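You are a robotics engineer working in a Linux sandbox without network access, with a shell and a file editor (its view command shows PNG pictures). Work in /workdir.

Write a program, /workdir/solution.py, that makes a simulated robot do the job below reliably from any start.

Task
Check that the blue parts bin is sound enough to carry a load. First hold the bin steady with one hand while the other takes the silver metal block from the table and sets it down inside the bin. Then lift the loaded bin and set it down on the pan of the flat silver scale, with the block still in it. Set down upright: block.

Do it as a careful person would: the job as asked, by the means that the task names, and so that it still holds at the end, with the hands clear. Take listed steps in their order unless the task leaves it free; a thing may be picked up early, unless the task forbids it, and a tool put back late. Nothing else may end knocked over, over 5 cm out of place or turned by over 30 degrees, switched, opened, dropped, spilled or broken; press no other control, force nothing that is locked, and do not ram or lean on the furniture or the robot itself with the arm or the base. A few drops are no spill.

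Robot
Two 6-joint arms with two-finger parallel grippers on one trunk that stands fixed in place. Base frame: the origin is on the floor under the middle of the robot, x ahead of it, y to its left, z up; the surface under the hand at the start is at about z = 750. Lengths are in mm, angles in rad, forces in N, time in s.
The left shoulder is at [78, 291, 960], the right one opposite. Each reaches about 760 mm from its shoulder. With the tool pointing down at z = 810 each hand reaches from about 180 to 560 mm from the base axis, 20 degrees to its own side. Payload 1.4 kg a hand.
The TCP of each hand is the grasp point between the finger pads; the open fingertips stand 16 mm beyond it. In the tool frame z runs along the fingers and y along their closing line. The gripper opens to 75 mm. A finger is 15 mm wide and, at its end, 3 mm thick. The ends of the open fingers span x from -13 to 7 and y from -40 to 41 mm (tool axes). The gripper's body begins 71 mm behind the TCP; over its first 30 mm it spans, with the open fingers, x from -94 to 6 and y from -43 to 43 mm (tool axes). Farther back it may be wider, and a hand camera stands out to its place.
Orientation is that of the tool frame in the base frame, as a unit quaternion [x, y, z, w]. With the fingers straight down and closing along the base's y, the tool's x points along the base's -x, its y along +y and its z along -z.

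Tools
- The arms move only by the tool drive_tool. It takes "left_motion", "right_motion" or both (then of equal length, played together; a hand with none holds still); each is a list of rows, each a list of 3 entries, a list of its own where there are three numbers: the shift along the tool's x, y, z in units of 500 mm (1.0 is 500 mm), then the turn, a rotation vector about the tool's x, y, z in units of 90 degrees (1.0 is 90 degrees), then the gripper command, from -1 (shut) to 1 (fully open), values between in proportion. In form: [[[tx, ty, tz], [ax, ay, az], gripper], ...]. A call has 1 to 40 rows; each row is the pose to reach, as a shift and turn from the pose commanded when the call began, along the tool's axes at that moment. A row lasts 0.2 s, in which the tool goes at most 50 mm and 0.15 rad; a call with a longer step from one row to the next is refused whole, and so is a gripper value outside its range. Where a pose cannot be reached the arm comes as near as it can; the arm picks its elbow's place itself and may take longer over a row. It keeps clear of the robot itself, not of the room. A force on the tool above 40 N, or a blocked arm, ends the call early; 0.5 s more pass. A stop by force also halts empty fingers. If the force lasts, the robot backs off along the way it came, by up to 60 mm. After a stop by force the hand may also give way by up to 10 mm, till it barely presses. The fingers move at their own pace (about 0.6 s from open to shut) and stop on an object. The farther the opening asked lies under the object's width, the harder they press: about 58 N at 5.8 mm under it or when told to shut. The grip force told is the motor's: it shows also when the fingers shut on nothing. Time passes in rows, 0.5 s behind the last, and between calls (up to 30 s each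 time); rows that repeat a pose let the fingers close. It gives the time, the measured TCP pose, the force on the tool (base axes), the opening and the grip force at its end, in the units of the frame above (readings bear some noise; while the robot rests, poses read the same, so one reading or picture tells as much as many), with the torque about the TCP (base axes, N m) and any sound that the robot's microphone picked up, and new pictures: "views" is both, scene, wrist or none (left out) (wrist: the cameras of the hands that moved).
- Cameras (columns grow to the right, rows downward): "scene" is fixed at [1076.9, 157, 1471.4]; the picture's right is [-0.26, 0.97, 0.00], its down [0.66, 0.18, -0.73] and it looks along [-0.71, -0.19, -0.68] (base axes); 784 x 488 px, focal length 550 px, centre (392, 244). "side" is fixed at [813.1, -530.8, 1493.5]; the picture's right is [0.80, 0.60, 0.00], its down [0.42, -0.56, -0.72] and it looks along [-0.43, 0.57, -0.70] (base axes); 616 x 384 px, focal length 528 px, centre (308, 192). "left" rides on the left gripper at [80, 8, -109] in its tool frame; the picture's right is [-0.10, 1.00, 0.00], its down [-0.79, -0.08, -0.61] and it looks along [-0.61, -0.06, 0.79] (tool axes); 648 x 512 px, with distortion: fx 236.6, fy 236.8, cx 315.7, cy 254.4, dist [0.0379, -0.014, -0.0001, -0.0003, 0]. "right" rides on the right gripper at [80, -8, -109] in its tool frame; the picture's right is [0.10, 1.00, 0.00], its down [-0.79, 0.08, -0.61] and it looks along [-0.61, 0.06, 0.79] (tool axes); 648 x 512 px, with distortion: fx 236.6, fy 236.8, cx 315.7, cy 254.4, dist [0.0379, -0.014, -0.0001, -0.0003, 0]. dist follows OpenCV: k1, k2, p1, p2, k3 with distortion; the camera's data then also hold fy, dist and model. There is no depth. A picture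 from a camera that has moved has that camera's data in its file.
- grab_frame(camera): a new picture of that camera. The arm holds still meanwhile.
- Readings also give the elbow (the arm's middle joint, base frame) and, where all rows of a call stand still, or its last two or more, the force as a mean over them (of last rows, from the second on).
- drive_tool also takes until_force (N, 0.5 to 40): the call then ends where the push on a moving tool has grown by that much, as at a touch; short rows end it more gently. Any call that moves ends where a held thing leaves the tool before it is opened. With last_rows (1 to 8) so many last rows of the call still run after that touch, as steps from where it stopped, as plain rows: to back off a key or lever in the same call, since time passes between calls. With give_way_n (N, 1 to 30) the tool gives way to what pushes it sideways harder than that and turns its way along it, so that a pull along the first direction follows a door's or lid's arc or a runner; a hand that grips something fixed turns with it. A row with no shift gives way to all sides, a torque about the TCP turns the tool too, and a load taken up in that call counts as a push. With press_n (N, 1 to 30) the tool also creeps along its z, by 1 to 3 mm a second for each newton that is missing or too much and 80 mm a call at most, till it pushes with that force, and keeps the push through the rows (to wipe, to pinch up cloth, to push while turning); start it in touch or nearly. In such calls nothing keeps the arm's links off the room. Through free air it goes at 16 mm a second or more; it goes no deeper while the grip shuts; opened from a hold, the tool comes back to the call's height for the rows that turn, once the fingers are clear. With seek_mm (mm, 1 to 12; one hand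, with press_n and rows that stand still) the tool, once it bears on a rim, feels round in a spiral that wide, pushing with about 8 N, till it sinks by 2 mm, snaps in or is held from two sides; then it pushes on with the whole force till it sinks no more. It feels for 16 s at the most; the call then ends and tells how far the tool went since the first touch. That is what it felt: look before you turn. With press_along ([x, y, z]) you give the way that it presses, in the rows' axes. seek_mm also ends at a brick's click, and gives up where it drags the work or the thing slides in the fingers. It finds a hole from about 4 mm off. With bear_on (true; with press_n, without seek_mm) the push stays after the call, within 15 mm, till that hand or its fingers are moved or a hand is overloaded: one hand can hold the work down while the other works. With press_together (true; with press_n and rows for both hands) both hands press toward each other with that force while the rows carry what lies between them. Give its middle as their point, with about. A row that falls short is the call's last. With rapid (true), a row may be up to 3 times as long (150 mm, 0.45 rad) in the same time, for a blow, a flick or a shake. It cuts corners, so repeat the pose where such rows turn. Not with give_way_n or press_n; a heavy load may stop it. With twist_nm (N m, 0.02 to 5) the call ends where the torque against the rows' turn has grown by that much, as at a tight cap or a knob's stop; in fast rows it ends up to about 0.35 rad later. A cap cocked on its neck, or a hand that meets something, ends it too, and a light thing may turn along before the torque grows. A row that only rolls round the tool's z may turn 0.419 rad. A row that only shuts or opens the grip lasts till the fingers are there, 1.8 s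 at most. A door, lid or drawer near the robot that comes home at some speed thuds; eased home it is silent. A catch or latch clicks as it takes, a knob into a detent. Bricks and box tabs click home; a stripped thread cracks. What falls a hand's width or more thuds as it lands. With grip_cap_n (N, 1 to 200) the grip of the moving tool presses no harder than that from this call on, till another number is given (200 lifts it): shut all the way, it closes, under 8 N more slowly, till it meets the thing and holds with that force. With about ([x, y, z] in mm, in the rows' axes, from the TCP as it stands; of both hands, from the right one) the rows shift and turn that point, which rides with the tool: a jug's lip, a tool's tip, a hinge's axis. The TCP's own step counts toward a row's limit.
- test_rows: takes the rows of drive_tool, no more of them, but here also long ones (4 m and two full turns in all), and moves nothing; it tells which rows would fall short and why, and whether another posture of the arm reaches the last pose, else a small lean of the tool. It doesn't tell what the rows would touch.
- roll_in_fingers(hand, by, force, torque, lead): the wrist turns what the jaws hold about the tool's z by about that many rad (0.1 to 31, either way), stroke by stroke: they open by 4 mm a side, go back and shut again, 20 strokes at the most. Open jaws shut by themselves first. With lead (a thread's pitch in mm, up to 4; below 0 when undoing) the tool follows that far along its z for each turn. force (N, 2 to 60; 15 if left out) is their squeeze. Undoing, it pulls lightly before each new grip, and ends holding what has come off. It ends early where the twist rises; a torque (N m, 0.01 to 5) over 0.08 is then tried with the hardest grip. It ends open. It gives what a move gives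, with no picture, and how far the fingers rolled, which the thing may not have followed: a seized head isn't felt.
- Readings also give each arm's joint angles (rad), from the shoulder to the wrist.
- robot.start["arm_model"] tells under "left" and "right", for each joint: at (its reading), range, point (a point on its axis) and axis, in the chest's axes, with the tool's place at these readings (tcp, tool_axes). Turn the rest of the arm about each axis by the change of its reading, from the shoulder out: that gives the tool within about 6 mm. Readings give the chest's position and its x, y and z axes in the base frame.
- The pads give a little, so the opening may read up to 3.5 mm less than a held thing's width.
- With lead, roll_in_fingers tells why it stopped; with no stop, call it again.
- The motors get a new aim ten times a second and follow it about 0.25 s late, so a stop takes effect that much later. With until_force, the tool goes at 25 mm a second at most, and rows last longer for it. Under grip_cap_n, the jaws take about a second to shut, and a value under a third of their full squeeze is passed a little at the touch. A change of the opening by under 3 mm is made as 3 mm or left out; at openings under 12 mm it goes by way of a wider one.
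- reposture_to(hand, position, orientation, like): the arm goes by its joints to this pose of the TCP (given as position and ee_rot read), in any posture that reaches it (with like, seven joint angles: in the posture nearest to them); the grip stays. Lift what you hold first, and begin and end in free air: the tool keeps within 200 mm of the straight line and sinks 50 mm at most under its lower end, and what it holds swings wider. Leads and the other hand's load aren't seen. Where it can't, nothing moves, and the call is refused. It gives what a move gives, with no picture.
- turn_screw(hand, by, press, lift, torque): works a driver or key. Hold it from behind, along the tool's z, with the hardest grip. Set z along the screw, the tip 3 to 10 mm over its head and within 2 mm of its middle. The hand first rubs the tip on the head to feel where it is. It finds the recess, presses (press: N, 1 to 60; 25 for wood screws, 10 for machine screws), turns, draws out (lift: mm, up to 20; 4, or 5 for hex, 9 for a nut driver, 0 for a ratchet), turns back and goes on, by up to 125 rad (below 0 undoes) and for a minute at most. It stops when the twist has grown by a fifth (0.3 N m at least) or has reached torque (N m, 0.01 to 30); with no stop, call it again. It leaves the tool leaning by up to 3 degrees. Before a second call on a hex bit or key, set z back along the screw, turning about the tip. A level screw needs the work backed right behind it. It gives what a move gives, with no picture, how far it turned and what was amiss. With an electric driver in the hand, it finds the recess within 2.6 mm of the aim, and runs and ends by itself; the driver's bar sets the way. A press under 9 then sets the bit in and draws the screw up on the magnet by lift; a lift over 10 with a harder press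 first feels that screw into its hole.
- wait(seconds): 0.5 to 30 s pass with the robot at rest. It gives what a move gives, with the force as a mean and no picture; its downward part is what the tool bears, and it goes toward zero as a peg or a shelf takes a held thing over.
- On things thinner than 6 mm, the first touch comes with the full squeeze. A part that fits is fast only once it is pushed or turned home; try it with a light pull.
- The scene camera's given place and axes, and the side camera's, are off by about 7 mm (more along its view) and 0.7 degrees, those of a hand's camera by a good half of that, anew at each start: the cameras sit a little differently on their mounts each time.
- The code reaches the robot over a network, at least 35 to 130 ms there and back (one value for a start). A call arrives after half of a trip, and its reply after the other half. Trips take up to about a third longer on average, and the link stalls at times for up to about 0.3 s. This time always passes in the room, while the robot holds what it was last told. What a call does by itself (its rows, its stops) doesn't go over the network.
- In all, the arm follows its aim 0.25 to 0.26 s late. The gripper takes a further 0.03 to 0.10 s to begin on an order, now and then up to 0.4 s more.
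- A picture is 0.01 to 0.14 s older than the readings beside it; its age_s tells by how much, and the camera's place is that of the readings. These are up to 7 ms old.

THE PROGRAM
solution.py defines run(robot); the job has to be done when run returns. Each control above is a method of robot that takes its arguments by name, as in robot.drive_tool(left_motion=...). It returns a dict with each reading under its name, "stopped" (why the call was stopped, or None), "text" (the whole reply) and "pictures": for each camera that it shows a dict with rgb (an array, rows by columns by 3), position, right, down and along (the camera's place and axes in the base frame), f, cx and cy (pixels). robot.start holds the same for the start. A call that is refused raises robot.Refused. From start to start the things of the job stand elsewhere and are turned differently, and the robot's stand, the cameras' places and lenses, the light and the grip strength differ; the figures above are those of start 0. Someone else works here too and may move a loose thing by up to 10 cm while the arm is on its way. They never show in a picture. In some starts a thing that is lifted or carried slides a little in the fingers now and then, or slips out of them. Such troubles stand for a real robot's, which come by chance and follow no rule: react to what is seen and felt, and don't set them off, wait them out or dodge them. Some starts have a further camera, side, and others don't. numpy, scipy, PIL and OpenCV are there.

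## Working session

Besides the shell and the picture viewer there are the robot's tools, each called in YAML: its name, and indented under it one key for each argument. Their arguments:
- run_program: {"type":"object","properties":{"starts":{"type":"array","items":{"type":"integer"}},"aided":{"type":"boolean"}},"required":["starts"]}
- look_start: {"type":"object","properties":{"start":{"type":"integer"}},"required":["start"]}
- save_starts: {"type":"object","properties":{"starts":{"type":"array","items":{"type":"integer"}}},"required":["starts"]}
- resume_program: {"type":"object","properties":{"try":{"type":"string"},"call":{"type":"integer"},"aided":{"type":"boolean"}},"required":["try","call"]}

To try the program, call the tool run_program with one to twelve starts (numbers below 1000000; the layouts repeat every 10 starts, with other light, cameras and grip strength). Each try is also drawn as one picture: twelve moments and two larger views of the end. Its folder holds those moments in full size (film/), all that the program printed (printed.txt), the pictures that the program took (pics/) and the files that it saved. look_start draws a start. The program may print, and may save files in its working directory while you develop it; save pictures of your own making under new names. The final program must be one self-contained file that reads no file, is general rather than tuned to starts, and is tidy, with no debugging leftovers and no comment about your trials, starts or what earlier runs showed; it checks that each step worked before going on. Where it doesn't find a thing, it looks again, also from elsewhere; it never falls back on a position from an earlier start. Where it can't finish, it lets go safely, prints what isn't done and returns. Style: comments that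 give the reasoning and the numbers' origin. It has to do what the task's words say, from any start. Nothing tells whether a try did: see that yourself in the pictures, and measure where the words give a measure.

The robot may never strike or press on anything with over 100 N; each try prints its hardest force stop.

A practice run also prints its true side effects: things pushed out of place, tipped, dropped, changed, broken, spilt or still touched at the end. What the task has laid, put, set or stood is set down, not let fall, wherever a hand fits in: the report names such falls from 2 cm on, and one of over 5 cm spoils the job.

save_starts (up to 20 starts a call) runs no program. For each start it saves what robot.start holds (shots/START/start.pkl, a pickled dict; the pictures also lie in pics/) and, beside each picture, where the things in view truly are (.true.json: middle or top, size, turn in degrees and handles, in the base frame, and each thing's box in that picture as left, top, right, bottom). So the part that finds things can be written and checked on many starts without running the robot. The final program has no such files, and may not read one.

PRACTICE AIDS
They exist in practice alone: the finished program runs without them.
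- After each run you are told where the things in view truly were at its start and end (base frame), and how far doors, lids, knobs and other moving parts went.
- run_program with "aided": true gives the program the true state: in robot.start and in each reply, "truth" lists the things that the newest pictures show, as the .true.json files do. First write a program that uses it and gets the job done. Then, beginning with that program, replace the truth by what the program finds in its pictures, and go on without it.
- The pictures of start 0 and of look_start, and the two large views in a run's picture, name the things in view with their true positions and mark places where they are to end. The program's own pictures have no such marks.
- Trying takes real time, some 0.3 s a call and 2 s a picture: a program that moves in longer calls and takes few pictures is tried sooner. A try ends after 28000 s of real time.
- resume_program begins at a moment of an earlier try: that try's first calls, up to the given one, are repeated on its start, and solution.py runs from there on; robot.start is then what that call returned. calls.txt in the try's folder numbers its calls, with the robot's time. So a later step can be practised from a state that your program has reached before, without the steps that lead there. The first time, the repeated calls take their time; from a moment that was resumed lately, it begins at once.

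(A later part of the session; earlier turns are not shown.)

```bash
cd /workdir; cat src/a_head.py src/b_arm_model.py
```

```text
"""Load test of the blue parts bin.

One hand grips a side wall of the bin and holds it while the other stands the
metal block inside. The holding hand then carries the bin to the scale.

Units are mm and rad, in the robot's base frame. A pose is a pair (place, axes):
a point and a rotation matrix whose columns are the thing's own x, y and z.
The frames of bin and scale have their origin under their middle, the block's
is in its middle; the bin's low front and the scale's display lie towards -y.
"""
import itertools

import cv2
import numpy as np
from scipy.ndimage import map_coordinates
from scipy.spatial.distance import cdist
from scipy.spatial.transform import Rotation

DEG = np.pi / 180
UP = np.array([0.0, 0.0, 1.0])
OTHER = {"left": "right", "right": "left"}
TABLE_Z = 750.0  # from the robot's description

# Sizes of the things, measured in pictures.
BIN_TOP = np.array([74.5, 117.0])   # half width and length, outside, at the rim
BIN_FOOT = np.array([71.0, 113.5])  # the same at the foot: the walls taper
BIN_HEIGHT, BIN_FRONT_HEIGHT = 125.0, 65.0
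BIN_WALL, BIN_FLOOR = 3.0, 4.0      # thicknesses
BIN_POST = 12.0                     # strip of full height on each side of the low front
BIN_LEDGE = 10.0                    # stacking ledge inside the back wall
BLOCK = np.array([18.0, 18.0, 37.5])  # half sizes
SCALE = np.array([85.0, 110.0])       # half sizes
SCALE_HEIGHT, SCALE_CORNER = 18.0, 20.0
PAN = np.array([0.0, 17.5, SCALE_HEIGHT])  # middle of the plate beyond the display
TARE, TARE_RADIUS = np.array([55.0, -86.0, SCALE_HEIGHT]), 9.0


class Trouble(Exception):
    """A step did not work; the job looks again and goes on from what it sees."""


# ---------------------------------------------------------------- geometry

def turn(vector):
    """Rotation matrix (or matrices) of rotation vector(s)."""
    vector = np.asarray(vector, float)
    return Rotation.from_rotvec(vector.reshape(-1, 3)).as_matrix().reshape(vector.shape + (3,))


def turn_vector(axes):
    return Rotation.from_matrix(axes).as_rotvec()


def yawed(angle):
    return turn(np.multiply.outer(angle, UP))


def standing(x, y, yaw, z=TABLE_Z):
    return np.array([x, y, z], float), yawed(yaw)


def yaw_of(pose):
    return np.arctan2(pose[1][1, 0], pose[1][0, 0])


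def lean_of(pose):
    """Angle between the thing's z and the vertical."""
    return np.arccos(np.clip(pose[1][2, 2], -1, 1))


def to_world(pose, points):
    return points @ pose[1].T + pose[0]


def to_local(pose, points):
    return (points - pose[0]) @ pose[1]


def compose(outer, inner):
    return to_world(outer, inner[0]), outer[1] @ inner[1]


def inverse(pose):
    return -pose[0] @ pose[1], pose[1].T


def shifted(pose, by):
    return pose[0] + by, pose[1]


def at_height(pose, z):
    return np.r_[pose[0][:2], z], pose[1]


def gap(a, b):
    """Distance and angle between two poses."""
    return np.linalg.norm(a[0] - b[0]), np.linalg.norm(turn_vector(a[1].T @ b[1]))


def between(a, b, shares):
    """Poses (as arrays) at these shares of the straight way from a to b."""
    shares = np.asarray(shares, float)[:, None]
    return a[0] + shares * (b[0] - a[0]), a[1] @ turn(shares * turn_vector(a[1].T @ b[1]))


def tool_axes(heading, tilt):
    """Fingers down with the camera looking along heading, then tipped forward by tilt."""
    return yawed(heading) @ turn(np.multiply.outer(tilt, [0.0, -1.0, 0.0])) @ np.diag([-1.0, 1.0, -1.0])


def box_distance(points, middle, half):
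    """Signed distance from an axis-parallel box."""
    q = np.abs(points - middle) - half
    outside = np.maximum(q, 0)
    return np.sqrt(np.einsum("...i,...i", outside, outside)) + np.minimum(q.max(-1), 0)


def combinations(*choices):
    """One array per argument, together holding every combination."""
    return [grid.ravel() for grid in np.meshgrid(*choices, indexing="ij")]


# ---------------------------------------------------------------- reach and clearance

# Link sizes and joint ranges as robot.start["arm_model"] tells them. The arm is a
# swivel, three parallel hinges (shoulder, elbow, wrist), a wrist yaw and a roll.
SWIVEL = {"left": np.array([60.0, 300.0, 960.0]), "right": np.array([60.0, -300.0, 960.0])}
SHOULDER_OUT, UPPER_ARM, FOREARM, WRIST_LINK = 20.0, 264.0, 252.3, 74.1
YAW_POINT = np.array([-44.0, 0.0, -166.0])  # where yaw and roll axes cross, tool frame
ELBOW_ZERO, ELBOW_MAX, WRIST_MAX, ROLL_MAX = 0.24, 3.05, 1.53, 2.05
# The plate that carries both arms, and the mast on it (middle, half sizes), from pictures.
TRUNK_BOXES = [([30, 0, 860], [105, 420, 35]), ([0, 0, 1200], [35, 35, 350])]


def posture(hand, places, axes):
    """Inverse kinematics for arrays of tool poses.

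    Gives the slack to the nearest limit (in mm; a joint's slack counts 2 mm a
    degree; below zero is out of reach) and balls (centres, radii) along the arm.
    """
    crossing = places + axes @ YAW_POINT
    out = (crossing - SWIVEL[hand]) * [1, 1, 0]
    out /= np.linalg.norm(out, axis=1, keepdims=True)
    along = axes[:, :, 2]
    pitch = np.arctan2((along * out).sum(1), along[:, 2]) % (2 * np.pi)  # from straight up
    wrist_yaw = np.arcsin(np.clip((along * np.cross(UP, out)).sum(1), -1, 1))

    def direction(angle):
        return np.sin(angle)[:, None] * out + np.cos(angle)[:, None] * UP

    shoulder = SWIVEL[hand] + SHOULDER_OUT * out
    wrist = crossing - WRIST_LINK * direction(pitch)
    ahead, above = ((wrist - shoulder) * out).sum(1), (wrist - shoulder)[:, 2]
    span = np.hypot(ahead, above)
    bend = np.arccos(np.clip((span**2 - UPPER_ARM**2 - FOREARM**2) / (2 * UPPER_ARM * FOREARM), -1, 1))
    raised = np.arctan2(ahead, above) - np.arctan2(FOREARM * np.sin(bend), UPPER_ARM + FOREARM * np.cos(bend))
    elbow = shoulder + UPPER_ARM * direction(raised)
    front, facing = direction(pitch - np.pi / 2), -axes[:, :, 0]
    roll = np.arctan2((np.cross(front, facing) * along).sum(1), (front * facing).sum(1))
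    joints = np.min([ELBOW_MAX - ELBOW_ZERO - bend, WRIST_MAX - np.abs(pitch - raised - bend - ELBOW_ZERO),
                     WRIST_MAX - np.abs(wrist_yaw), ROLL_MAX - np.abs(roll)], axis=0)
    slack = np.minimum(UPPER_ARM + FOREARM - span, 2 * joints / DEG)

    links = [shoulder + share * (elbow - shoulder) for share in np.linspace(0, 1, 6)]
    links += [elbow + share * (wrist - elbow) for share in np.linspace(0, 1, 7)[1:]]
    links += [crossing, crossing + 35 * front, crossing + 65 * front]  # the yaw motor stands out in front
    return slack, (np.stack(links, axis=1), np.full(len(links), 40.0))


def hand_balls(opening):
    """Balls (centres in the tool frame, radii) that fill fingers, body and camera."""
    balls = []
    # A finger is a wedge: 3 mm thick and 15 wide at the tip, 22 thick and 100 wide at its root.
    for z, front, count in ((14, -7, 2), (-2, -21, 2), (-22, -38, 3), (-42, -58, 3), (-61, -86, 5)):
        radius = np.interp(z, [-70, 16], [11, 1.5])
        for x in np.linspace(front, 7 - radius, count):
            balls += [(x, side * (opening / 2 + radius), z, radius) for side in (-1, 1)]
    balls += [(x, y, -85, 16) for x in np.linspace(-80, -8, 4) for y in (-29, 0, 29)]
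    balls += [(-44, 0, z, 32) for z in (-115, -140)] + [(-82, 0, -108, 16)]
    balls += [(x, 0, -121, 12) for x in (0, 20, 40, 60)] + [(89, 0, -120, 22)]
    balls = np.array(balls, float)
    return balls[:, :3], balls[:, 3]


def arm_balls(hand, places, axes, opening):
    """The balls of hand and arm in the base frame, for arrays of tool poses."""
    links, link_radii = posture(hand, places, axes)[1]
    centres, radii = hand_balls(opening)
    centres = places[:, None] + centres @ axes.transpose(0, 2, 1)
    return np.concatenate([centres, links], axis=1), np.r_[radii, link_radii]


def balls_at(hand, tool, opening):
    centres, radii = arm_balls(hand, tool[0][None], tool[1][None], opening)
    return centres[0], radii


def bin_distance(pose, points):
    """Distance of points from the bin's walls."""
    q = to_local(pose, points)
    q[..., 0] = np.abs(q[..., 0])  # the two sides are alike
    (w, l), h = BIN_TOP - BIN_WALL, BIN_HEIGHT / 2
    boxes = [([w, 0, h], [BIN_WALL, l + BIN_WALL, h]),
             ([0, l - BIN_LEDGE / 2, h], [w, BIN_LEDGE / 2 + BIN_WALL, h]),
             ([0, -l, BIN_FRONT_HEIGHT / 2], [w, BIN_WALL, BIN_FRONT_HEIGHT / 2]),
             ([w - BIN_POST / 2, -l, h], [BIN_POST / 2, BIN_WALL, h])]
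    return np.min([box_distance(q, *box) for box in boxes], axis=0)


class Room:
    """What a hand has to keep clear of: table, trunk and, where given, bin, block and the other arm."""

    AMPLE = 30.0  # more clearance than this is not worked out

    def __init__(self, bin_pose=None, block=None, other_arm=None):
        # Each obstacle is a box around it (middle, half sizes) and its distance function.
        self.obstacles = [(*box, lambda q, box=box: box_distance(q, *box)) for box in TRUNK_BOXES]
        if bin_pose is not None:
            half = np.r_[BIN_TOP, BIN_HEIGHT / 2]
            self.obstacles.append((to_world(bin_pose, half * UP), np.abs(bin_pose[1]) @ half,
                                   lambda q: bin_distance(bin_pose, q)))
        if block is not None:
            self.obstacles.append((block[0], np.abs(block[1]) @ BLOCK,
                                   lambda q: box_distance(to_local(block, q), 0, BLOCK)))
        if other_arm is not None:
            centres, radii = other_arm
            radii = radii + 15  # both arms are off by some mm, and the robot keeps a margin of its own
            low, high = (centres - radii[:, None]).min(0), (centres + radii[:, None]).max(0)
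            self.obstacles.append(((low + high) / 2, (high - low) / 2, lambda q: (cdist(q, centres) - radii).min(1)))

    def check(self, hand, places, axes, opening):
        """Slack to the arm's limits and clearance, for arrays of tool poses."""
        centres, radii = arm_balls(hand, places, axes, opening)
        gaps = centres[..., 2] - TABLE_Z + 8  # fingertips may work close to the table
        for middle, half, distance in self.obstacles:
            near = (np.abs(centres - middle) - half).max(-1) < radii + self.AMPLE
            gaps[near] = np.minimum(gaps[near], distance(centres[near]))
        return posture(hand, places, axes)[0], np.minimum((gaps - radii).min(1), self.AMPLE)

    def check_lift(self, hand, places, axes, opening, rise):
        """The worst slack and clearance on a vertical way of this length above each pose."""
        slack = np.minimum(posture(hand, places, axes)[0], posture(hand, places + rise * UP, axes)[0])
        clearance = np.full(len(slack), self.AMPLE)
        for share in (0, 0.25, 0.5, 1):
            alive = (slack > 0) & (clearance > 0)
            if alive.any():
                found = self.check(hand, places[alive] + share * rise * UP, axes[alive], opening)[1]
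                clearance[alive] = np.minimum(clearance[alive], found)
        return slack, clearance

    def check_way(self, hand, poses, opening):
        """The worst slack and clearance on straight lines through these poses."""
        legs = [between(a, b, np.linspace(0, 1, 9)[1:]) for a, b in zip(poses, poses[1:])]
        slack, clearance = self.check(hand, *map(np.concatenate, zip(*legs)), opening)
        return slack.min(), clearance.min()


def shortfall(value, enough, least):
    """Cost of a margin: none from enough on, 1 at the least allowed, infinite below it."""
    cost = np.clip((enough - value) / (enough - least), 0, 1) ** 2
    return np.where(value >= least, cost, np.inf)
```

```bash
cd /workdir; cat src/c_plan.py src/e_motion.py exp3.py
```

```text
# ---------------------------------------------------------------- planning

WALL_OPENING = 44.0   # fingers this far apart go over the wall: 20 mm spare a side
WALL_DEPTH = 24.0     # TCP under the rim; deeper, the leaning hand's body would meet the rim
WALL_RISE = 75.0      # from here above the grip the fingertips are 35 mm clear of the rim
CARRY_HEIGHT = 42.0   # bin's foot over the table: 21 mm over the tare button
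BLOCK_OPENING = 66.0  # 15 mm spare a side
LOOSE_OPENING = 52.0  # to let go of the block between the bin's walls
BLOCK_DEPTH = 13.0    # TCP under the block's top: the whole pads bear, the body stays over the rim
OVER_RIM = 22.0       # the carried block's foot passes this high over the rim


def tare_clearance(scale, places, axes):
    """Gap between the tare button and the foot of the bin, for arrays of bin poses."""
    button = ((to_world(scale, TARE) - places)[:, None] @ axes)[:, 0, :2]
    return box_distance(button, 0, BIN_FOOT + 2) - TARE_RADIUS


def plan_goal(hand, grip, bin_pose, scale):
    """Cost and pose of the best place on the pan for a bin held at grip (tool pose in the bin's frame).

    The bin is longer than the pan, and would cover the tare button in most headings;
    so it is turned, and shifted off the pan's middle as little as the button and the reach allow.
    """
    shifts = np.arange(-42.0, 43.0, 6.0)
    dx, dy, swing = combinations(shifts, shifts, np.arange(-120, 121, 7.5) * DEG)
    places = to_world(scale, PAN + np.c_[dx, dy, 0 * dx])
    axes = yawed(yaw_of(bin_pose) + swing)
    cost = (np.hypot(dx, dy) / 25) ** 2 + 3 * shortfall(tare_clearance(scale, places, axes), 30, 16) + 0.2 * swing**2
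    keep = np.isfinite(cost)
    places, axes, cost = places[keep], axes[keep], cost[keep]
    tool = places + axes @ grip[0], axes @ grip[1]
    # The loaded arm sags, so its command has to reach higher than the tool gets.
    slack = np.minimum(posture(hand, *tool)[0], posture(hand, tool[0] + 45 * UP, tool[1])[0])
    cost = cost + 3 * shortfall(slack, 35, 8)
    best = cost.argmin()
    return cost[best], (places[best], axes[best])


def plan_grips(hand, bin_pose, scale):
    """Grips on the side walls by which this hand can carry the bin to the pan, as (cost, grip), best first.

    The scale is beyond the reach of a hand that points down, so the hand leans forward
    in the plane of the wall, and grips on the near side of the wall's middle.
    """
    side, way, back, tilt = combinations([-1, 1], [-1, 1], [0.0, 20.0, 40.0, 55.0], np.array([25, 35, 45, 52, 58]) * DEG)
    wall = np.interp(BIN_HEIGHT - WALL_DEPTH, [0, BIN_HEIGHT], [BIN_FOOT[0], BIN_TOP[0]]) - BIN_WALL / 2
    places = np.c_[side * wall, -way * back, np.full(len(side), BIN_HEIGHT - WALL_DEPTH)]
    axes = tool_axes(way * np.pi / 2, tilt)
    slack, clearance = Room(bin_pose).check_lift(hand, to_world(bin_pose, places), bin_pose[1] @ axes, WALL_OPENING, WALL_RISE)
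    # Away from the middle the load twists the wall between the pads.
    cost = 2 * shortfall(slack, 35, 10) + 2 * shortfall(clearance, 12, 3) + (back / 45) ** 2 + 0.5 * tilt**2
    grips = [(cost[k] + plan_goal(hand, (places[k], axes[k]), bin_pose, scale)[0], (places[k], axes[k]))
             for k in np.flatnonzero(np.isfinite(cost))]
    return sorted((g for g in grips if np.isfinite(g[0])), key=lambda g: g[0])


def plan_spots(hand, hold, bin_pose, room, grip):
    """Upright block poses in the bin, as (cost, pose), best first; hold is the tool's pose in the block's frame."""
    x, y, yaw = combinations(np.arange(-24.0, 25.0, 12.0), np.arange(-66.0, 67.0, 22.0), np.arange(0, 360, 15) * DEG)
    local = np.c_[x, y, np.full(len(x), BIN_FLOOR + BLOCK[2])]
    places, axes = to_world(bin_pose, local), bin_pose[1] @ yawed(yaw)
    rise = BIN_HEIGHT - BIN_FLOOR + OVER_RIM
    slack, clearance = room.check_lift(hand, places + axes @ hold[0], axes @ hold[1], LOOSE_OPENING, rise)
    clearance = np.minimum(clearance, bin_distance(bin_pose, places) - np.hypot(*BLOCK[:2]))
    # In line with the carrying hand and near to it, the block twists that grip least.
    twist = ((y - grip[0][1]) / 90) ** 2 + ((x - grip[0][0]) / 200) ** 2
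    cost = 2 * shortfall(slack, 35, 8) + 4 * shortfall(clearance, 25, 8) + twist
    return [(cost[k], (places[k], axes[k])) for k in np.argsort(cost)[:12] if np.isfinite(cost[k])]


def plan_picks(hand, block, room):
    """Grips on the standing block, as (cost, tool pose in the block's frame), best first."""
    quarter, tilt = combinations(np.arange(4), np.array([0, 15, 25, 35, 45]) * DEG)
    places = np.tile([0, 0, BLOCK[2] - BLOCK_DEPTH], (len(tilt), 1))
    axes = tool_axes(quarter * np.pi / 2, tilt)
    slack, clearance = room.check_lift(hand, to_world(block, places), block[1] @ axes, BLOCK_OPENING, BIN_HEIGHT + OVER_RIM)
    cost = 2 * shortfall(slack, 35, 8) + 4 * shortfall(clearance, 25, 4) + tilt**2
    return [(cost[k], (places[k], axes[k])) for k in np.argsort(cost) if np.isfinite(cost[k])]


def over_rim(tool, hold):
    """The tool pose raised till the upright block, held at hold, clears the rim."""
    return at_height(tool, TABLE_Z + BIN_HEIGHT + OVER_RIM + BLOCK[2] + hold[0][2])


def plan_loading(hand, block, bin_pose, room, grip):
    """Cost, hold and spot of the best way for this hand to take the standing block into the bin."""
    best = np.inf, None, None
    for pick_cost, hold in plan_picks(hand, block, room):
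        if pick_cost >= best[0]:
            break
        for spot_cost, spot in plan_spots(hand, hold, bin_pose, room, grip):
            if pick_cost + spot_cost >= best[0]:
                break
            slack, clearance = room.check_way(hand, [over_rim(compose(p, hold), hold) for p in (block, spot)], 2 * BLOCK[0])
            if slack > 5 and clearance > 5:
                best = pick_cost + spot_cost, hold, spot
    return best


def plan_job(bin_pose, block, scale):
    """Which hand holds and carries, and by which grip, so that the other can load the block meanwhile."""
    options = sorted(((cost, hand, grip) for hand in OTHER for cost, grip in plan_grips(hand, bin_pose, scale)),
                     key=lambda option: option[0])
    best = np.inf, None, None
    for cost, hand, grip in options[:12]:
        if cost + 1.5 >= best[0]:  # loading seldom costs less, so the rest cannot win
            break
        room = Room(bin_pose, other_arm=balls_at(hand, compose(bin_pose, grip), BIN_WALL))
        cost += plan_loading(OTHER[hand], block, bin_pose, room, grip)[0]
        if cost < best[0]:
            best = cost, hand, grip
    return best


# ---------------------------------------------------------------- moving

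ROW_TIME, MAX_ROWS = 0.2, 40  # from the description of drive_tool, as are the units below
SHIFT_UNIT, TURN_UNIT, FULL_OPENING = 500.0, np.pi / 2, 75.0
FREE, CAREFUL, GENTLE = 200.0, 110.0, 55.0  # top speeds in mm/s; a turn of 1 rad counts as 330 mm


class Link:
    """The robot, with its latest reply and the pictures that belong to that reply."""

    def __init__(self, robot):
        self.robot = robot
        self.reply = robot.start
        self.pictures = dict(robot.start["pictures"])

    def drive(self, hand, rows, views):
        try:
            self.reply = self.robot.drive_tool(**{hand + "_motion": rows}, views=views)
        except self.robot.Refused as refusal:
            raise Trouble(f"the {hand} arm refused a move: {refusal}")
        self.pictures = dict(self.reply["pictures"])

    def picture(self, camera):
        if camera not in self.pictures:
            self.pictures[camera] = self.robot.grab_frame(camera=camera)["pictures"][camera]
        return self.pictures[camera]


class Arm:
    """One arm. Three poses matter: the commanded one (aim), the one read, and the true one.

    The joints are soft, so a load pulls the read pose centimetres off the aim. The true
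    pose is a few degrees and mm off the read one; the hand's camera tells by how much.
    """

    def __init__(self, link, hand):
        self.link, self.hand = link, hand
        self.aim = self.read
        self.error = np.zeros(3), np.eye(3)  # shift and turn from read to true, about the TCP
        self.asked_opening = FULL_OPENING
        self.loaded = False

    @property
    def read(self):
        reply = self.link.reply
        return np.array(reply[self.hand + "_position"]), Rotation.from_quat(reply[self.hand + "_ee_rot"]).as_matrix()

    @property
    def pose(self):
        place, axes = self.read
        return place + self.error[0], self.error[1] @ axes

    @property
    def opening(self):
        return self.link.reply[self.hand + "_opening"]

    def as_read(self, pose):
        return pose[0] - self.error[0], self.error[1].T @ pose[1]

    def balls(self):
        return balls_at(self.hand, self.pose, self.opening)

    def drive(self, aim, speed, views="none", rest=0):
        """Take the aim along a straight line, easing in and out, and rest there for some rows."""
        length, angle = gap(self.aim, aim)
        count = int(np.pi / 2 * max(length, 330 * angle) / (speed * ROW_TIME)) + 1
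        shares = np.r_[(1 - np.cos(np.pi * np.arange(1, count + 1) / count)) / 2, np.ones(rest)]
        way = list(zip(*between(self.aim, aim, shares)))
        for first in range(0, len(way), MAX_ROWS):
            part, sag = way[first:first + MAX_ROWS], compose(inverse(self.read), self.aim)
            steps = [compose(inverse(self.aim), pose) for pose in part]
            grip = 2 * self.asked_opening / FULL_OPENING - 1
            rows = [[(shift / SHIFT_UNIT).tolist(), (turn_vector(axes) / TURN_UNIT).tolist(), grip] for shift, axes in steps]
            self.link.drive(self.hand, rows, views if first + MAX_ROWS >= len(way) else "none")
            if self.link.reply["stopped"]:
                # The robot has put the aim back to about where the tool got.
                self.aim = compose(self.read, sag) if self.loaded else self.read
                raise Trouble(f"the {self.hand} arm stopped: {self.link.reply['stopped']}")
            self.aim = part[-1]

    def move(self, goal, speed=FREE, views="none"):
        """Go to a true pose. With a load, the aim keeps the lead that it has now."""
        aim = self.as_read(goal)
        if self.loaded:
            aim = compose(aim, compose(inverse(self.read), self.aim))
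        self.drive(aim, speed, views)

    def settle(self, goal, speed, within, tries=3):
        """Lead the aim by what is still missing, till the tool is within (mm, rad) of a true pose."""
        for _ in range(tries):
            if np.all(np.less(gap(self.pose, goal), within)):
                return
            self.drive(compose(self.as_read(goal), compose(inverse(self.read), self.aim)), speed, rest=1)

    def set_opening(self, opening, views="none"):
        self.asked_opening = opening
        self.drive(self.aim, GENTLE, views, rest=3)


import pickle
np.set_printoptions(precision=1,suppress=True,linewidth=200)
LOG=[]; TXT=[]; T={}
def note(L,tag,a):
    r=L.reply
    for t in r.get('truth',[]): T[t['name']]=t
    LOG.append((tag,a.hand,r))
    b=T['blue parts bin']; k=T['short test block']; d=a.aim[0]-a.read[0]
    TXT.append(f"{tag} {a.hand[0]} t {r['time_s']} {a.read[0]} lead {d} {np.degrees(turn_vector(a.aim[1]@a.read[1].T))} F {r[a.hand+'_contact_force']} open {a.opening} {r['stopped'] or ''} {[v for n,v in r.items() if 'sound' in n or 'heard' in n]}"+(f" | bin {b['centre']} {b['yaw']} {b['tilt']} blk {k['centre']} {k['yaw']} {k['tilt']}" if r['pictures'] else ''))
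def world():
    b=T['blue parts bin']; k=T['short test block']; p=T['parts scale pan']
    sc=standing(*p['top'][:2],p['yaw']*DEG); sc=shifted(sc,-sc[1]@[0,17.5,0])
    return standing(*b['centre'][:2],b['yaw']*DEG),standing(*k['centre'][:2],k['yaw']*DEG,787.5),sc
def run(robot):
    L=Link(robot); A={h:Arm(L,h) for h in OTHER}
    try: go(L,A)
    except Trouble as e:
        print(e); TXT.append(L.reply['text'][:1500])
        for h in A:
            L.reply=robot.grab_frame(camera=h); note(L,'after',A[h])
        L.reply=robot.grab_frame(camera='scene'); note(L,'after',A[h])
    finally:
        pickle.dump(LOG,open('log.pkl','wb')); open('log.txt','w').write('\n'.join(TXT)+'\n')
def go(L,A):
    note(L,'start',A['left'])
    B,K,S=world()
    c,h,g=plan_job(B,K,S); H,O=A[h],A[OTHER[h]]
    def mv(tag,a,p,v=FREE,views='both'): a.move(p,v,views); note(L,tag,a)
    def op(tag,a,o,views='none'): a.set_opening(o,views); note(L,tag,a)
    park=(np.array([260,-330,990.]),tool_axes(0.3,0.))
    mv('park',O,park)
    G=compose(B,g); back=-G[1][:,2]*[1,1,0]; back/=np.linalg.norm(back)
    H.asked_opening=WALL_OPENING
    mv('look1',H,(G[0]+130*UP+60*back,G[1]@turn([0,0.5,0])))
    B,K,S=world(); G=compose(B,g)
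    mv('look2',H,shifted(G,65*UP+65*back))
    B,K,S=world(); G=compose(B,g)
    H.settle(shifted(G,65*UP+65*back),CAREFUL,(4,.03))
    mv('down',H,G,GENTLE)
    op('shut',H,0,'both')
    B,K,S=world()
    c,hold,spot=plan_loading(O.hand,K,B,Room(B,other_arm=H.balls()),g)
    P=compose(K,hold); O.asked_opening=BLOCK_OPENING
    mv('blook1',O,over_rim(P,hold))
    B,K,S=world(); P=compose(K,hold)
    mv('blook2',O,shifted(P,55*UP),CAREFUL)
    B,K,S=world(); P=compose(K,hold)
    mv('bdown',O,P,GENTLE)
    op('bshut',O,0); O.loaded=True
    mv('blift',O,over_rim(P,hold),CAREFUL)
    O.settle(over_rim(P,hold),CAREFUL,(6,.03)); note(L,'blift2',O)
    Q=compose(spot,hold)
    mv('bover',O,over_rim(Q,hold),CAREFUL)
    mv('bin',O,shifted(Q,15*UP),CAREFUL)
    O.settle(shifted(Q,10*UP),GENTLE,(6,.02)); note(L,'bin2',O)
    O.loaded=False
    mv('btouch',O,shifted(Q,-14*UP),GENTLE)
    op('bopen',O,LOOSE_OPENING)
    mv('bup',O,shifted(Q,100*UP),CAREFUL)
    mv('park',O,park)
    B,K,S=world()
    g=compose(inverse(B),H.pose)
    c,goal=plan_goal(h,g,B,S)
    H.loaded=True; Z=60
    up=compose(shifted(B,Z*UP),g)
    mv('lift',H,up,GENTLE)
    H.settle(up,GENTLE,(5,.02),4); mv('lift2',H,H.pose,GENTLE)
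    top=at_height(goal,TABLE_Z+Z)
    for p in zip(*between(shifted(B,Z*UP),top,[.5,1])):
        mv('carry',H,compose(p,g),CAREFUL)
    H.settle(compose(shifted(goal,20*UP),g),GENTLE,(5,.02)); mv('hover',H,H.pose,GENTLE)
    H.loaded=False
    mv('set',H,compose(shifted(goal,-12*UP),g),GENTLE)
    op('open',H,WALL_OPENING,'both')
    back=-H.pose[1][:,2]*[1,1,0]; back/=np.linalg.norm(back)
    mv('up',H,shifted(H.pose,70*UP+65*back),CAREFUL)
    mv('park',H,(np.array([400,300,990.]),tool_axes(-0.3,0.3)))
    op('empty',H,0)
```

```bash
cd /workdir; cat geo.py mont.py tplan.py; ls shots/3 shots/3/pics; cat shots/3/pics/000_scene.true.json | head -c 2500; echo; ls runs/004_start5/pics; cat runs/004_start5/log.txt
```

```text
import numpy as np, cv2, json, pickle, glob
from scipy.spatial.transform import Rotation as Rot
from scipy.optimize import least_squares
def proj(p,X,R=None,t=None):
    if R is None: R=np.array([p['right'],p['down'],p['along']]).T
    if t is None: t=np.array(p['position'])
    Y=(np.atleast_2d(X)-t)@R
    x=Y[:,:2]/Y[:,2:]
    if 'dist' in p:
        r2=(x**2).sum(1,keepdims=True); k=p['dist']
        x=x*(1+k[0]*r2+k[1]*r2*r2)
    return x*[p['f'],p.get('fy',p['f'])]+[p['cx'],p['cy']]
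def Rz(a): return np.array([[np.cos(a),-np.sin(a),0],[np.sin(a),np.cos(a),0],[0,0,1]])
def corners(t):
    s=np.array(t['size'])/2
    C=np.array([[i,j,k] for i in(-1,1) for j in(-1,1) for k in(-1,1)])*s
    return C@Rz(np.radians(t['yaw'])).T+t['centre']
def truth(s):
    T={}
    for f in glob.glob(f'/workdir/shots/{s}/pics/*.true.json'):
        for t in json.load(open(f))['things']: T[t['name']]=t
    return T
def start(s): return pickle.load(open(f'/workdir/shots/{s}/start.pkl','rb'))
import sys,cv2,numpy as np
def mont(files,out,cols=2,w=784):
    ims=[]
    for f in files:
        im=cv2.imread(f) if isinstance(f,str) else f
        if im is None: im=np.zeros((488,784,3),np.uint8)
        im=cv2.resize(im,(w,int(im.shape[0]*w/im.shape[1])),interpolation=cv2.INTER_AREA if w<im.shape[1] else cv2.INTER_CUBIC)
        ims.append(im)
    h=max(i.shape[0] for i in ims)
    rows=(len(ims)+cols-1)//cols
    M=np.zeros((rows*h,cols*w,3),np.uint8)
    for k,i in enumerate(ims): M[k//cols*h:k//cols*h+i.shape[0],k%cols*w:k%cols*w+w]=i
    cv2.imwrite(out,M)
if __name__=='__main__':
    mont(sys.argv[4:],sys.argv[1],int(sys.argv[2]),int(sys.argv[3]))
import time,sys
exec(''.join(open(f'/workdir/src/{n}.py').read() for n in('a_head','b_arm_model','c_plan')))
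from geo import truth
np.set_printoptions(precision=1,suppress=True)
def poses(T):
    b=T['blue parts bin']; k=T['short test block']; p=T['parts scale pan']
    sc=standing(*p['top'][:2],p['yaw']*DEG); sc=shifted(sc,-sc[1]@[0,17.5,0])
    return standing(*b['centre'][:2],b['yaw']*DEG),standing(*k['centre'][:2],k['yaw']*DEG,787.5),sc
if __name__=='__main__':
  for s in range(10):
    B,K,S=poses(truth(s)); t=time.time()
    c,h,g=plan_job(B,K,S)
    if h is None: print(s,'none',[x[0] for x in plan_grips('left',B,S)]); continue
    gc,G=plan_goal(h,g,B,S); room=Room(B,other_arm=balls_at(h,compose(B,g),3))
    lc,hold,spot=plan_loading(OTHER[h],K,B,room,g)
    tl=lambda R:round(np.degrees(np.arccos(-R[2,2])))
    tp=compose(K,hold); ts=compose(spot,hold); tg=compose(G,g)
    print(s,'%.1f'%c,h,g[0],tl(g[1]),'goal %.1f'%gc,to_local(S,G[0])-PAN,'swing',round(np.degrees(turn_vector(G[1]@B[1].T)[2])),'tare',tare_clearance(S,G[0][None],G[1][None]),'slack',posture(h,tg[0][None]+45*UP,tg[1][None])[0],
      '| load %.1f'%lc,tl(hold[1]),to_local(B,spot[0])[:2],'pick',np.ravel(room.check_lift(OTHER[h],tp[0][None],tp[1][None],66,147)),'spot',np.ravel(room.check_lift(OTHER[h],ts[0][None],ts[1][None],52,143)),'%.1fs'%(time.time()-t))
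shots/3:
pics
start.pkl

shots/3/pics:
000_left.json
000_left.png
000_left.true.json
000_right.json
000_right.png
000_right.true.json
000_scene.json
000_scene.png
000_scene.true.json
000_side.json
000_side.png
000_side.true.json
{"time_s": 0.0, "things": [{"name": "blue parts bin", "centre": [413.0, -61.0, 812.0], "size": [150.0, 235.0, 125.0], "yaw": -160.0, "tilt": 0, "foot_top_z": [750.0, 875.0], "handles": [[373.0, 47.0, 815.0]], "box": [324, 198, 459, 385]}, {"name": "short test block", "centre": [228.0, -272.0, 787.0], "size": [36.0, 36.0, 75.0], "yaw": 118.0, "tilt": 0, "foot_top_z": [750.0, 825.0], "box": [189, 369, 232, 433]}, {"name": "cover bin", "top": [413.0, -61.0, 754.0], "size": [136.0, 221.0], "yaw": -160.0}, {"name": "parts scale pan", "top": [677.0, 72.0, 768.0], "size": [146.0, 140.0], "yaw": -135.0}, {"name": "usb stick", "centre": [316.0, -410.0, 754.0], "size": [18.0, 8.0, 56.0], "yaw": -65.0, "tilt": 90, "foot_top_z": [750.0, 758.0]}, {"name": "parts scale tare button", "centre": [565.0, 107.0, 769.0], "handles": [[565.0, 107.0, 771.0]], "moves": "slides", "axis": [0.0, 0.0, -1.0], "now": -0.0, "shut_open": [0.0, 2.0], "box": [491, 241, 502, 250]}, {"name": "down button", "centre": [538.0, -364.0, 798.0], "handles": [[538.0, -364.0, 803.0]], "moves": "slides", "axis": [0.0, 0.0, -1.0], "now": -0.0, "shut_open": [0.0, 3.0]}, {"name": "probe button", "centre": [517.0, -390.0, 798.0], "handles": [[517.0, -390.0, 803.0]], "moves": "slides", "axis": [0.0, 0.0, -1.0], "now": -0.0, "shut_open": [0.0, 3.0]}, {"name": "speed dial", "centre": [488.0, -421.0, 804.0], "handles": [[488.0, -421.0, 810.0]], "moves": "turns", "axis": [0.0, 0.0, -1.0], "pivot": [488.0, -421.0, 796.0], "now": 70.0, "shut_open": [0.0, 70.0]}, {"name": "power switch", "centre": [573.0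, -335.0, 798.0], "handles": [[575.0, -336.0, 802.0]], "moves": "turns", "axis": [0.63, 0.78, 0.0], "pivot": [573.0, -335.0, 796.0], "now": 20.0, "shut_open": [0.0, 20.0], "box": [468, 475, 490, 488]}, {"name": "up button", "centre": [560.0, -382.0, 798.0], "handles": [[560.0, -382.0, 803.0]], "moves": "slides", "axis": [0.0, 0.0, -1.0], "now": -0.0, "shut_open": [0.0, 3.0]}, {"name": "cycle button", "centre": [539.0, -408.0, 798.0], "handles": [[539.0, -408.0, 803.0]], "moves": "slides", "axis": [0.0, 0.0, -1.0], "now": -0.0, "shut_open": [0.0, 3.0]}, {"name": "jog box", "centre": [558.0, -401.0, 773.0], "size": [180.0, 136.0, 46.0], "yaw": -129.0, "tilt": 0, "foot_top_z": [750.0, 796.0], "box": [433, 456, 511, 488]}, {"name": "emergency stop", "centre": [534.0, -458.0, 815.0], "handles": [[534.0, -458.0, 822.0]], "moves": "slides", "axis": [0.0, 0.0, -1.0], "now": 0.0, "shut_open": [0.0, 7.0]}, {"name": "parts s
000_left.json
000_left.png
000_right.json
000_right.png
000_scene.json
000_scene.png
000_side.json
000_side.png
001_right.json
001_right.png
001_scene.json
001_scene.png
002_left.json
002_left.png
002_scene.json
002_scene.png
003_left.json
003_left.png
003_scene.json
003_scene.png
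004_left.json
004_left.png
004_scene.json
004_scene.png
005_left.json
005_left.png
005_scene.json
005_scene.png
006_right.json
006_right.png
006_scene.json
006_scene.png
007_right.json
007_right.png
007_scene.json
007_scene.png
008_right.json
008_right.png
008_scene.json
008_scene.png
010_right.json
010_right.png
010_scene.json
010_scene.png
012_right.json
012_right.png
012_scene.json
012_scene.png
013_right.json
013_right.png
013_scene.json
013_scene.png
015_right.json
015_right.png
015_scene.json
015_scene.png
017_right.json
017_right.png
017_scene.json
017_scene.png
018_right.json
018_right.png
018_scene.json
018_scene.png
019_left.json
019_left.png
019_scene.json
019_scene.png
022_left.json
022_left.png
022_scene.json
022_scene.png
023_left.json
023_left.png
023_scene.json
023_scene.png
024_left.json
024_left.png
024_scene.json
024_scene.png
026_left.json
026_left.png
start l t 0.0 [304.2 136.9 969.8] lead [0. 0. 0.] [0. 0. 0.] F [-0.4, 0.3, -0.1] open 75.1  [] | bin [438.0, -13.0, 812.0] -115.0 0 blk [259.0, -96.0, 787.0] -86.0 0
park r t 3.6 [ 261.9 -330.2  989.7] lead [-1.9  0.2  0.3] [0.2 0.3 0.3] F [4.0, 1.5, 2.0] open 75.1  [] | bin [438.0, -13.0, 812.0] -115.0 0 blk [259.0, -96.0, 787.0] -86.0 0
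look1 l t 6.0 [363.9 101.6 978.5] lead [ 0.4 -0.4  2.5] [-0.2 -0.7 -0.5] F [1.7, 0.1, -0.4] open 44.0  [] | bin [438.0, -13.0, 812.0] -115.0 0 blk [259.0, -96.0, 787.0] -86.0 0
look2 l t 8.1 [359.9 103.4 914.5] lead [-0.1 -0.1  1.5] [-0.1 -0.8 -0.3] F [3.4, -1.7, 0.9] open 44.0  [] | bin [438.0, -13.0, 812.0] -115.0 0 blk [259.0, -96.0, 787.0] -86.0 0
down l t 11.6 [417.   76.4 854.2] lead [ 1.7 -0.6 -3.2] [ 0.1  0.4 -0.3] F [-2.4, 2.2, 2.9] open 44.0  [] | bin [442.0, -18.0, 812.0] -116.0 0 blk [259.0, -96.0, 787.0] -86.0 0
shut l t 17.8 [418.   75.7 854.2] lead [ 0.7  0.1 -3.2] [ 0.5  0.2 -0.3] F [-2.5, 1.6, 1.3] open 35.4  [] | bin [442.0, -21.0, 813.0] -115.0 0 blk [259.0, -96.0, 787.0] -86.0 0
blook1 r t 22.4 [259.1 -97.6 960.2] lead [-0.1  1.6 -1.2] [0.4 0.2 0.8] F [-1.2, -0.7, 0.1] open 65.9  [] | bin [443.0, -21.0, 813.0] -115.0 0 blk [259.0, -96.0, 787.0] -86.0 0
blook2 r t 24.5 [259.9 -95.5 871.8] lead [-0.9 -0.5 -4.8] [0.3 0.4 0.5] F [-0.5, -0.8, 1.2] open 65.9  [] | bin [443.0, -21.0, 813.0] -115.0 0 blk [259.0, -96.0, 787.0] -86.0 0
bdown r t 26.7 [260.2 -96.  814.1] lead [-1.2  0.  -2.1] [0.4 0.3 0.3] F [-1.0, 0.3, 2.1] open 65.9  [] | bin [443.0, -21.0, 812.0] -115.0 0 blk [259.0, -96.0, 787.0] -86.0 0
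bshut r t 28.4 [258.2 -94.6 814.7] lead [ 0.8 -1.4 -2.7] [-0.4 -0.5  0.2] F [-0.2, -0.4, 3.1] open 35.9  []
blift r t 31.2 [ 255.1 -102.4  945.7] lead [ 4.7  5.  10.6] [ 1.7 -2.2  0.3] F [-0.2, -0.7, -5.2] open 35.9  [] | bin [443.0, -21.0, 812.0] -115.0 0 blk [257.0, -103.0, 918.0] -84.0 3
blift2 r t 32.5 [257.7 -99.  957.2] lead [ 5.7  7.6 12.7] [ 2.3 -2.3  0.4] F [-0.3, -1.0, -4.4] open 35.9  []
bover r t 36.4 [462.3 -30.3 961. ] lead [ 8.2  3.8 10.8] [ 1.4 -2.2 -0.5] F [-5.9, -2.9, -3.9] open 35.9  [] | bin [443.0, -21.0, 812.0] -115.0 0 blk [461.0, -32.0, 935.0] -111.0 4
bin r t 39.0 [462.6 -29.2 836.7] lead [7.8 2.5 5. ] [ 1.4 -1.5 -0.2] F [0.5, 0.4, -0.7] open 35.6  [] | bin [443.0, -21.0, 812.0] -115.0 0 blk [461.0, -32.0, 811.0] -112.0 4
bin2 r t 40.3 [462.1 -32.3 826.1] lead [7.7 4.5 4.8] [ 1.4 -1.6  0.4] F [-0.2, 1.5, -0.7] open 35.6  []
btouch r t 42.0 [461.7 -30.9 816.9] lead [  0.2   0.6 -14.9] [-0.1 -0.1  0.3] F [-3.5, -3.2, 6.3] open 35.6  [] | bin [443.0, -21.0, 812.0] -115.0 0 blk [460.0, -35.0, 792.0] -113.0 3
bopen r t 43.6 [463.2 -29.8 808.4] lead [-1.3 -0.5 -6.4] [-0.2  0.   0.3] F [0.3, -0.2, 2.2] open 51.6  []
bup r t 46.1 [459.  -32.6 906.9] lead [2.9 2.3 9.1] [ 0.5 -1.   0.2] F [0.2, -0.8, -2.5] open 51.6  [] | bin [443.0, -21.0, 812.0] -115.0 0 blk [462.0, -35.0, 791.0] -113.0 0
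park r t 49.8 [ 261.8 -328.2  988.9] lead [-1.8 -1.8  1.1] [-0.3 -0.1 -0.1] F [2.1, 1.4, 1.2] open 51.6  [] | bin [443.0, -21.0, 812.0] -115.0 0 blk [463.0, -35.0, 791.0] -113.0 0
lift l t 52.2 [405.4  83.3 885.3] lead [13.3 -7.5 25.7] [-2.3 -4.3  0.3] F [0.2, -0.1, -9.2] open 34.3  [] | bin [432.0, -2.0, 830.0] -113.0 8 blk [450.0, -13.0, 806.0] -110.0 8
lift2 l t 56.4 [419.   75.7 915. ] lead [ 15.6 -10.9  36.5] [-4.6 -6.   0.7] F [0.5, -0.5, -5.1] open 33.8  [] | bin [438.0, -3.0, 841.0] -116.0 14 blk [456.0, -13.0, 816.0] -114.0 14
carry l t 59.9 [492.7 112.1 928.8] lead [16.8 10.5 22.4] [-1.3 -5.   4.9] F [-5.7, 2.0, -1.3] open 33.5  [] | bin [549.0, 46.0, 850.0] -91.0 16 blk [577.0, 35.0, 820.0] -88.0 16
carry l t 63.8 [592.4 159.2 929.5] lead [2.7 8.7 6.6] [ 1.6 -1.2  1.7] F [-6.4, 4.2, -2.7] open 33.5  [] | bin [686.0, 149.0, 856.0] -48.0 14 blk [756.0, 153.0, 817.0] -48.0 14
time_s: 66.2
left_position: [592.7, 156.0, 907.9]
left_ee_rot: [-0.337, 0.793, 0.18, 0.475]
left_contact_force: [2.6, -2.9, 1.4]
left_wrist_torque: [-0.03, -0.11, -0.15]
left_opening: 2.7
left_gripper_force: 54.1
left_joint angles: [0.478, 0.817, 0.0, 1.196, 0.597, 2.546, 0.991]
left_elbow: [249.0, 201.9, 1141.1]
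right_position: [261.7, -328.0, 988.9]
right_ee_rot: [-0.15, 0.989, 0.003, 0.0]
right_contact_force: [0.2, 0.6, -0.7]
right_wrist_torque: [0.01, 0.0, 0.01]
right_opening: 51.6
right_gripper_force: 0.0
right_joint angles: [-0.066, -0.103, 0.0, 1.888, 1.36, 1.566, -0.365]
right_elbow: [53.0, -299.0, 1223.1]
left joints allow a turn about the tool's z of: [3.142, -1.047]
chest position: [-0.2, -0.1, 959.8]
chest axes: [[1.0, 0.0, 0.0001], [0.0, 1.0, 0.0], [-0.0001, 0.0, 1.0]]
stopped in row 7 (left hand): the held thing left the tool; the commanded pose is now the measured one
```

```bash
cd /workdir; python3 mont.py v/a.png 3 640 shots/{0,1,2,3,4,5,6,7,8}/pics/000_scene.png
```

```text
(no output)
```

View /workdir/v/a.png

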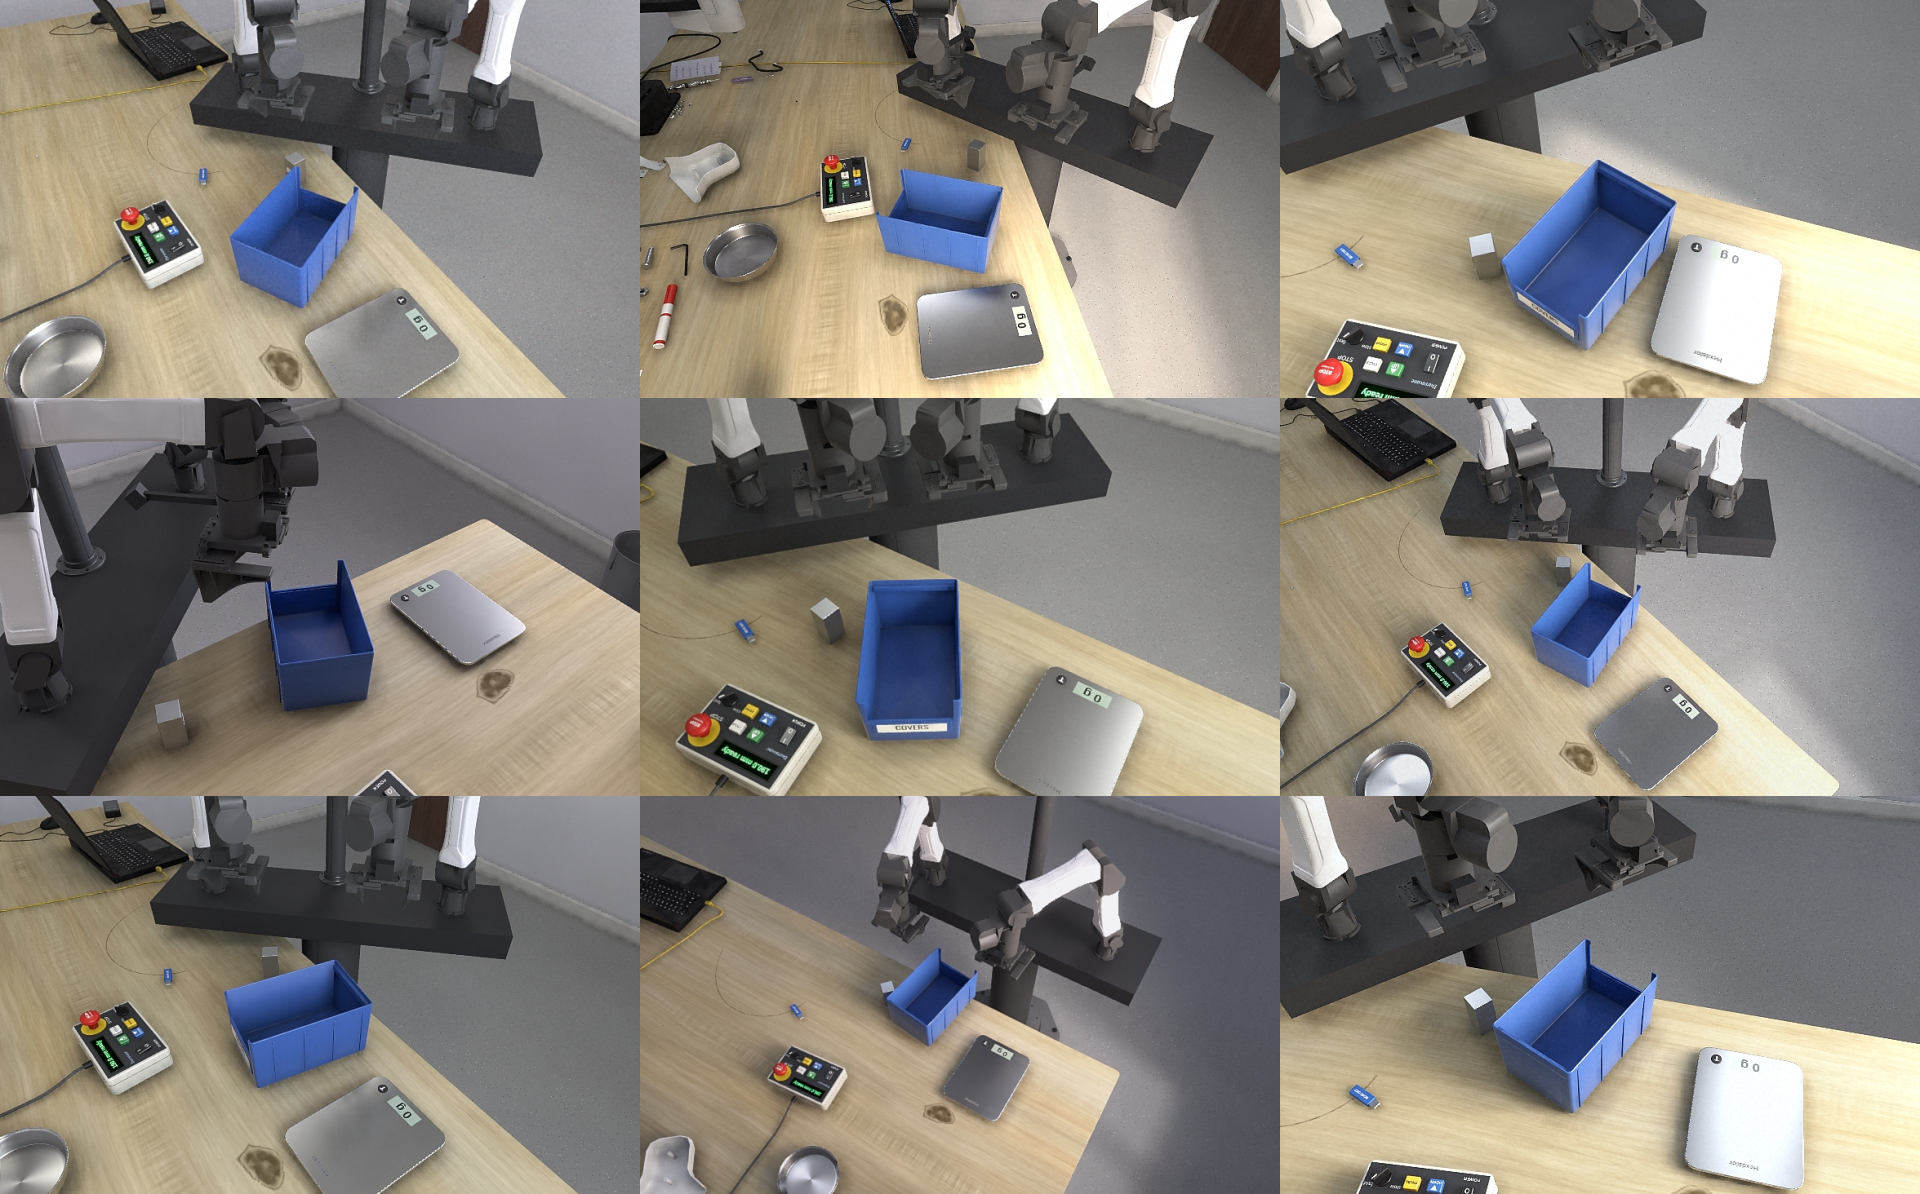

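```bash
cd /workdir; python3 mont.py v/a.png 3 640 runs/004_start5/pics/{002_left,003_left,004_left,005_left,005_scene,022_scene}.png
```

```text
(no output)
```

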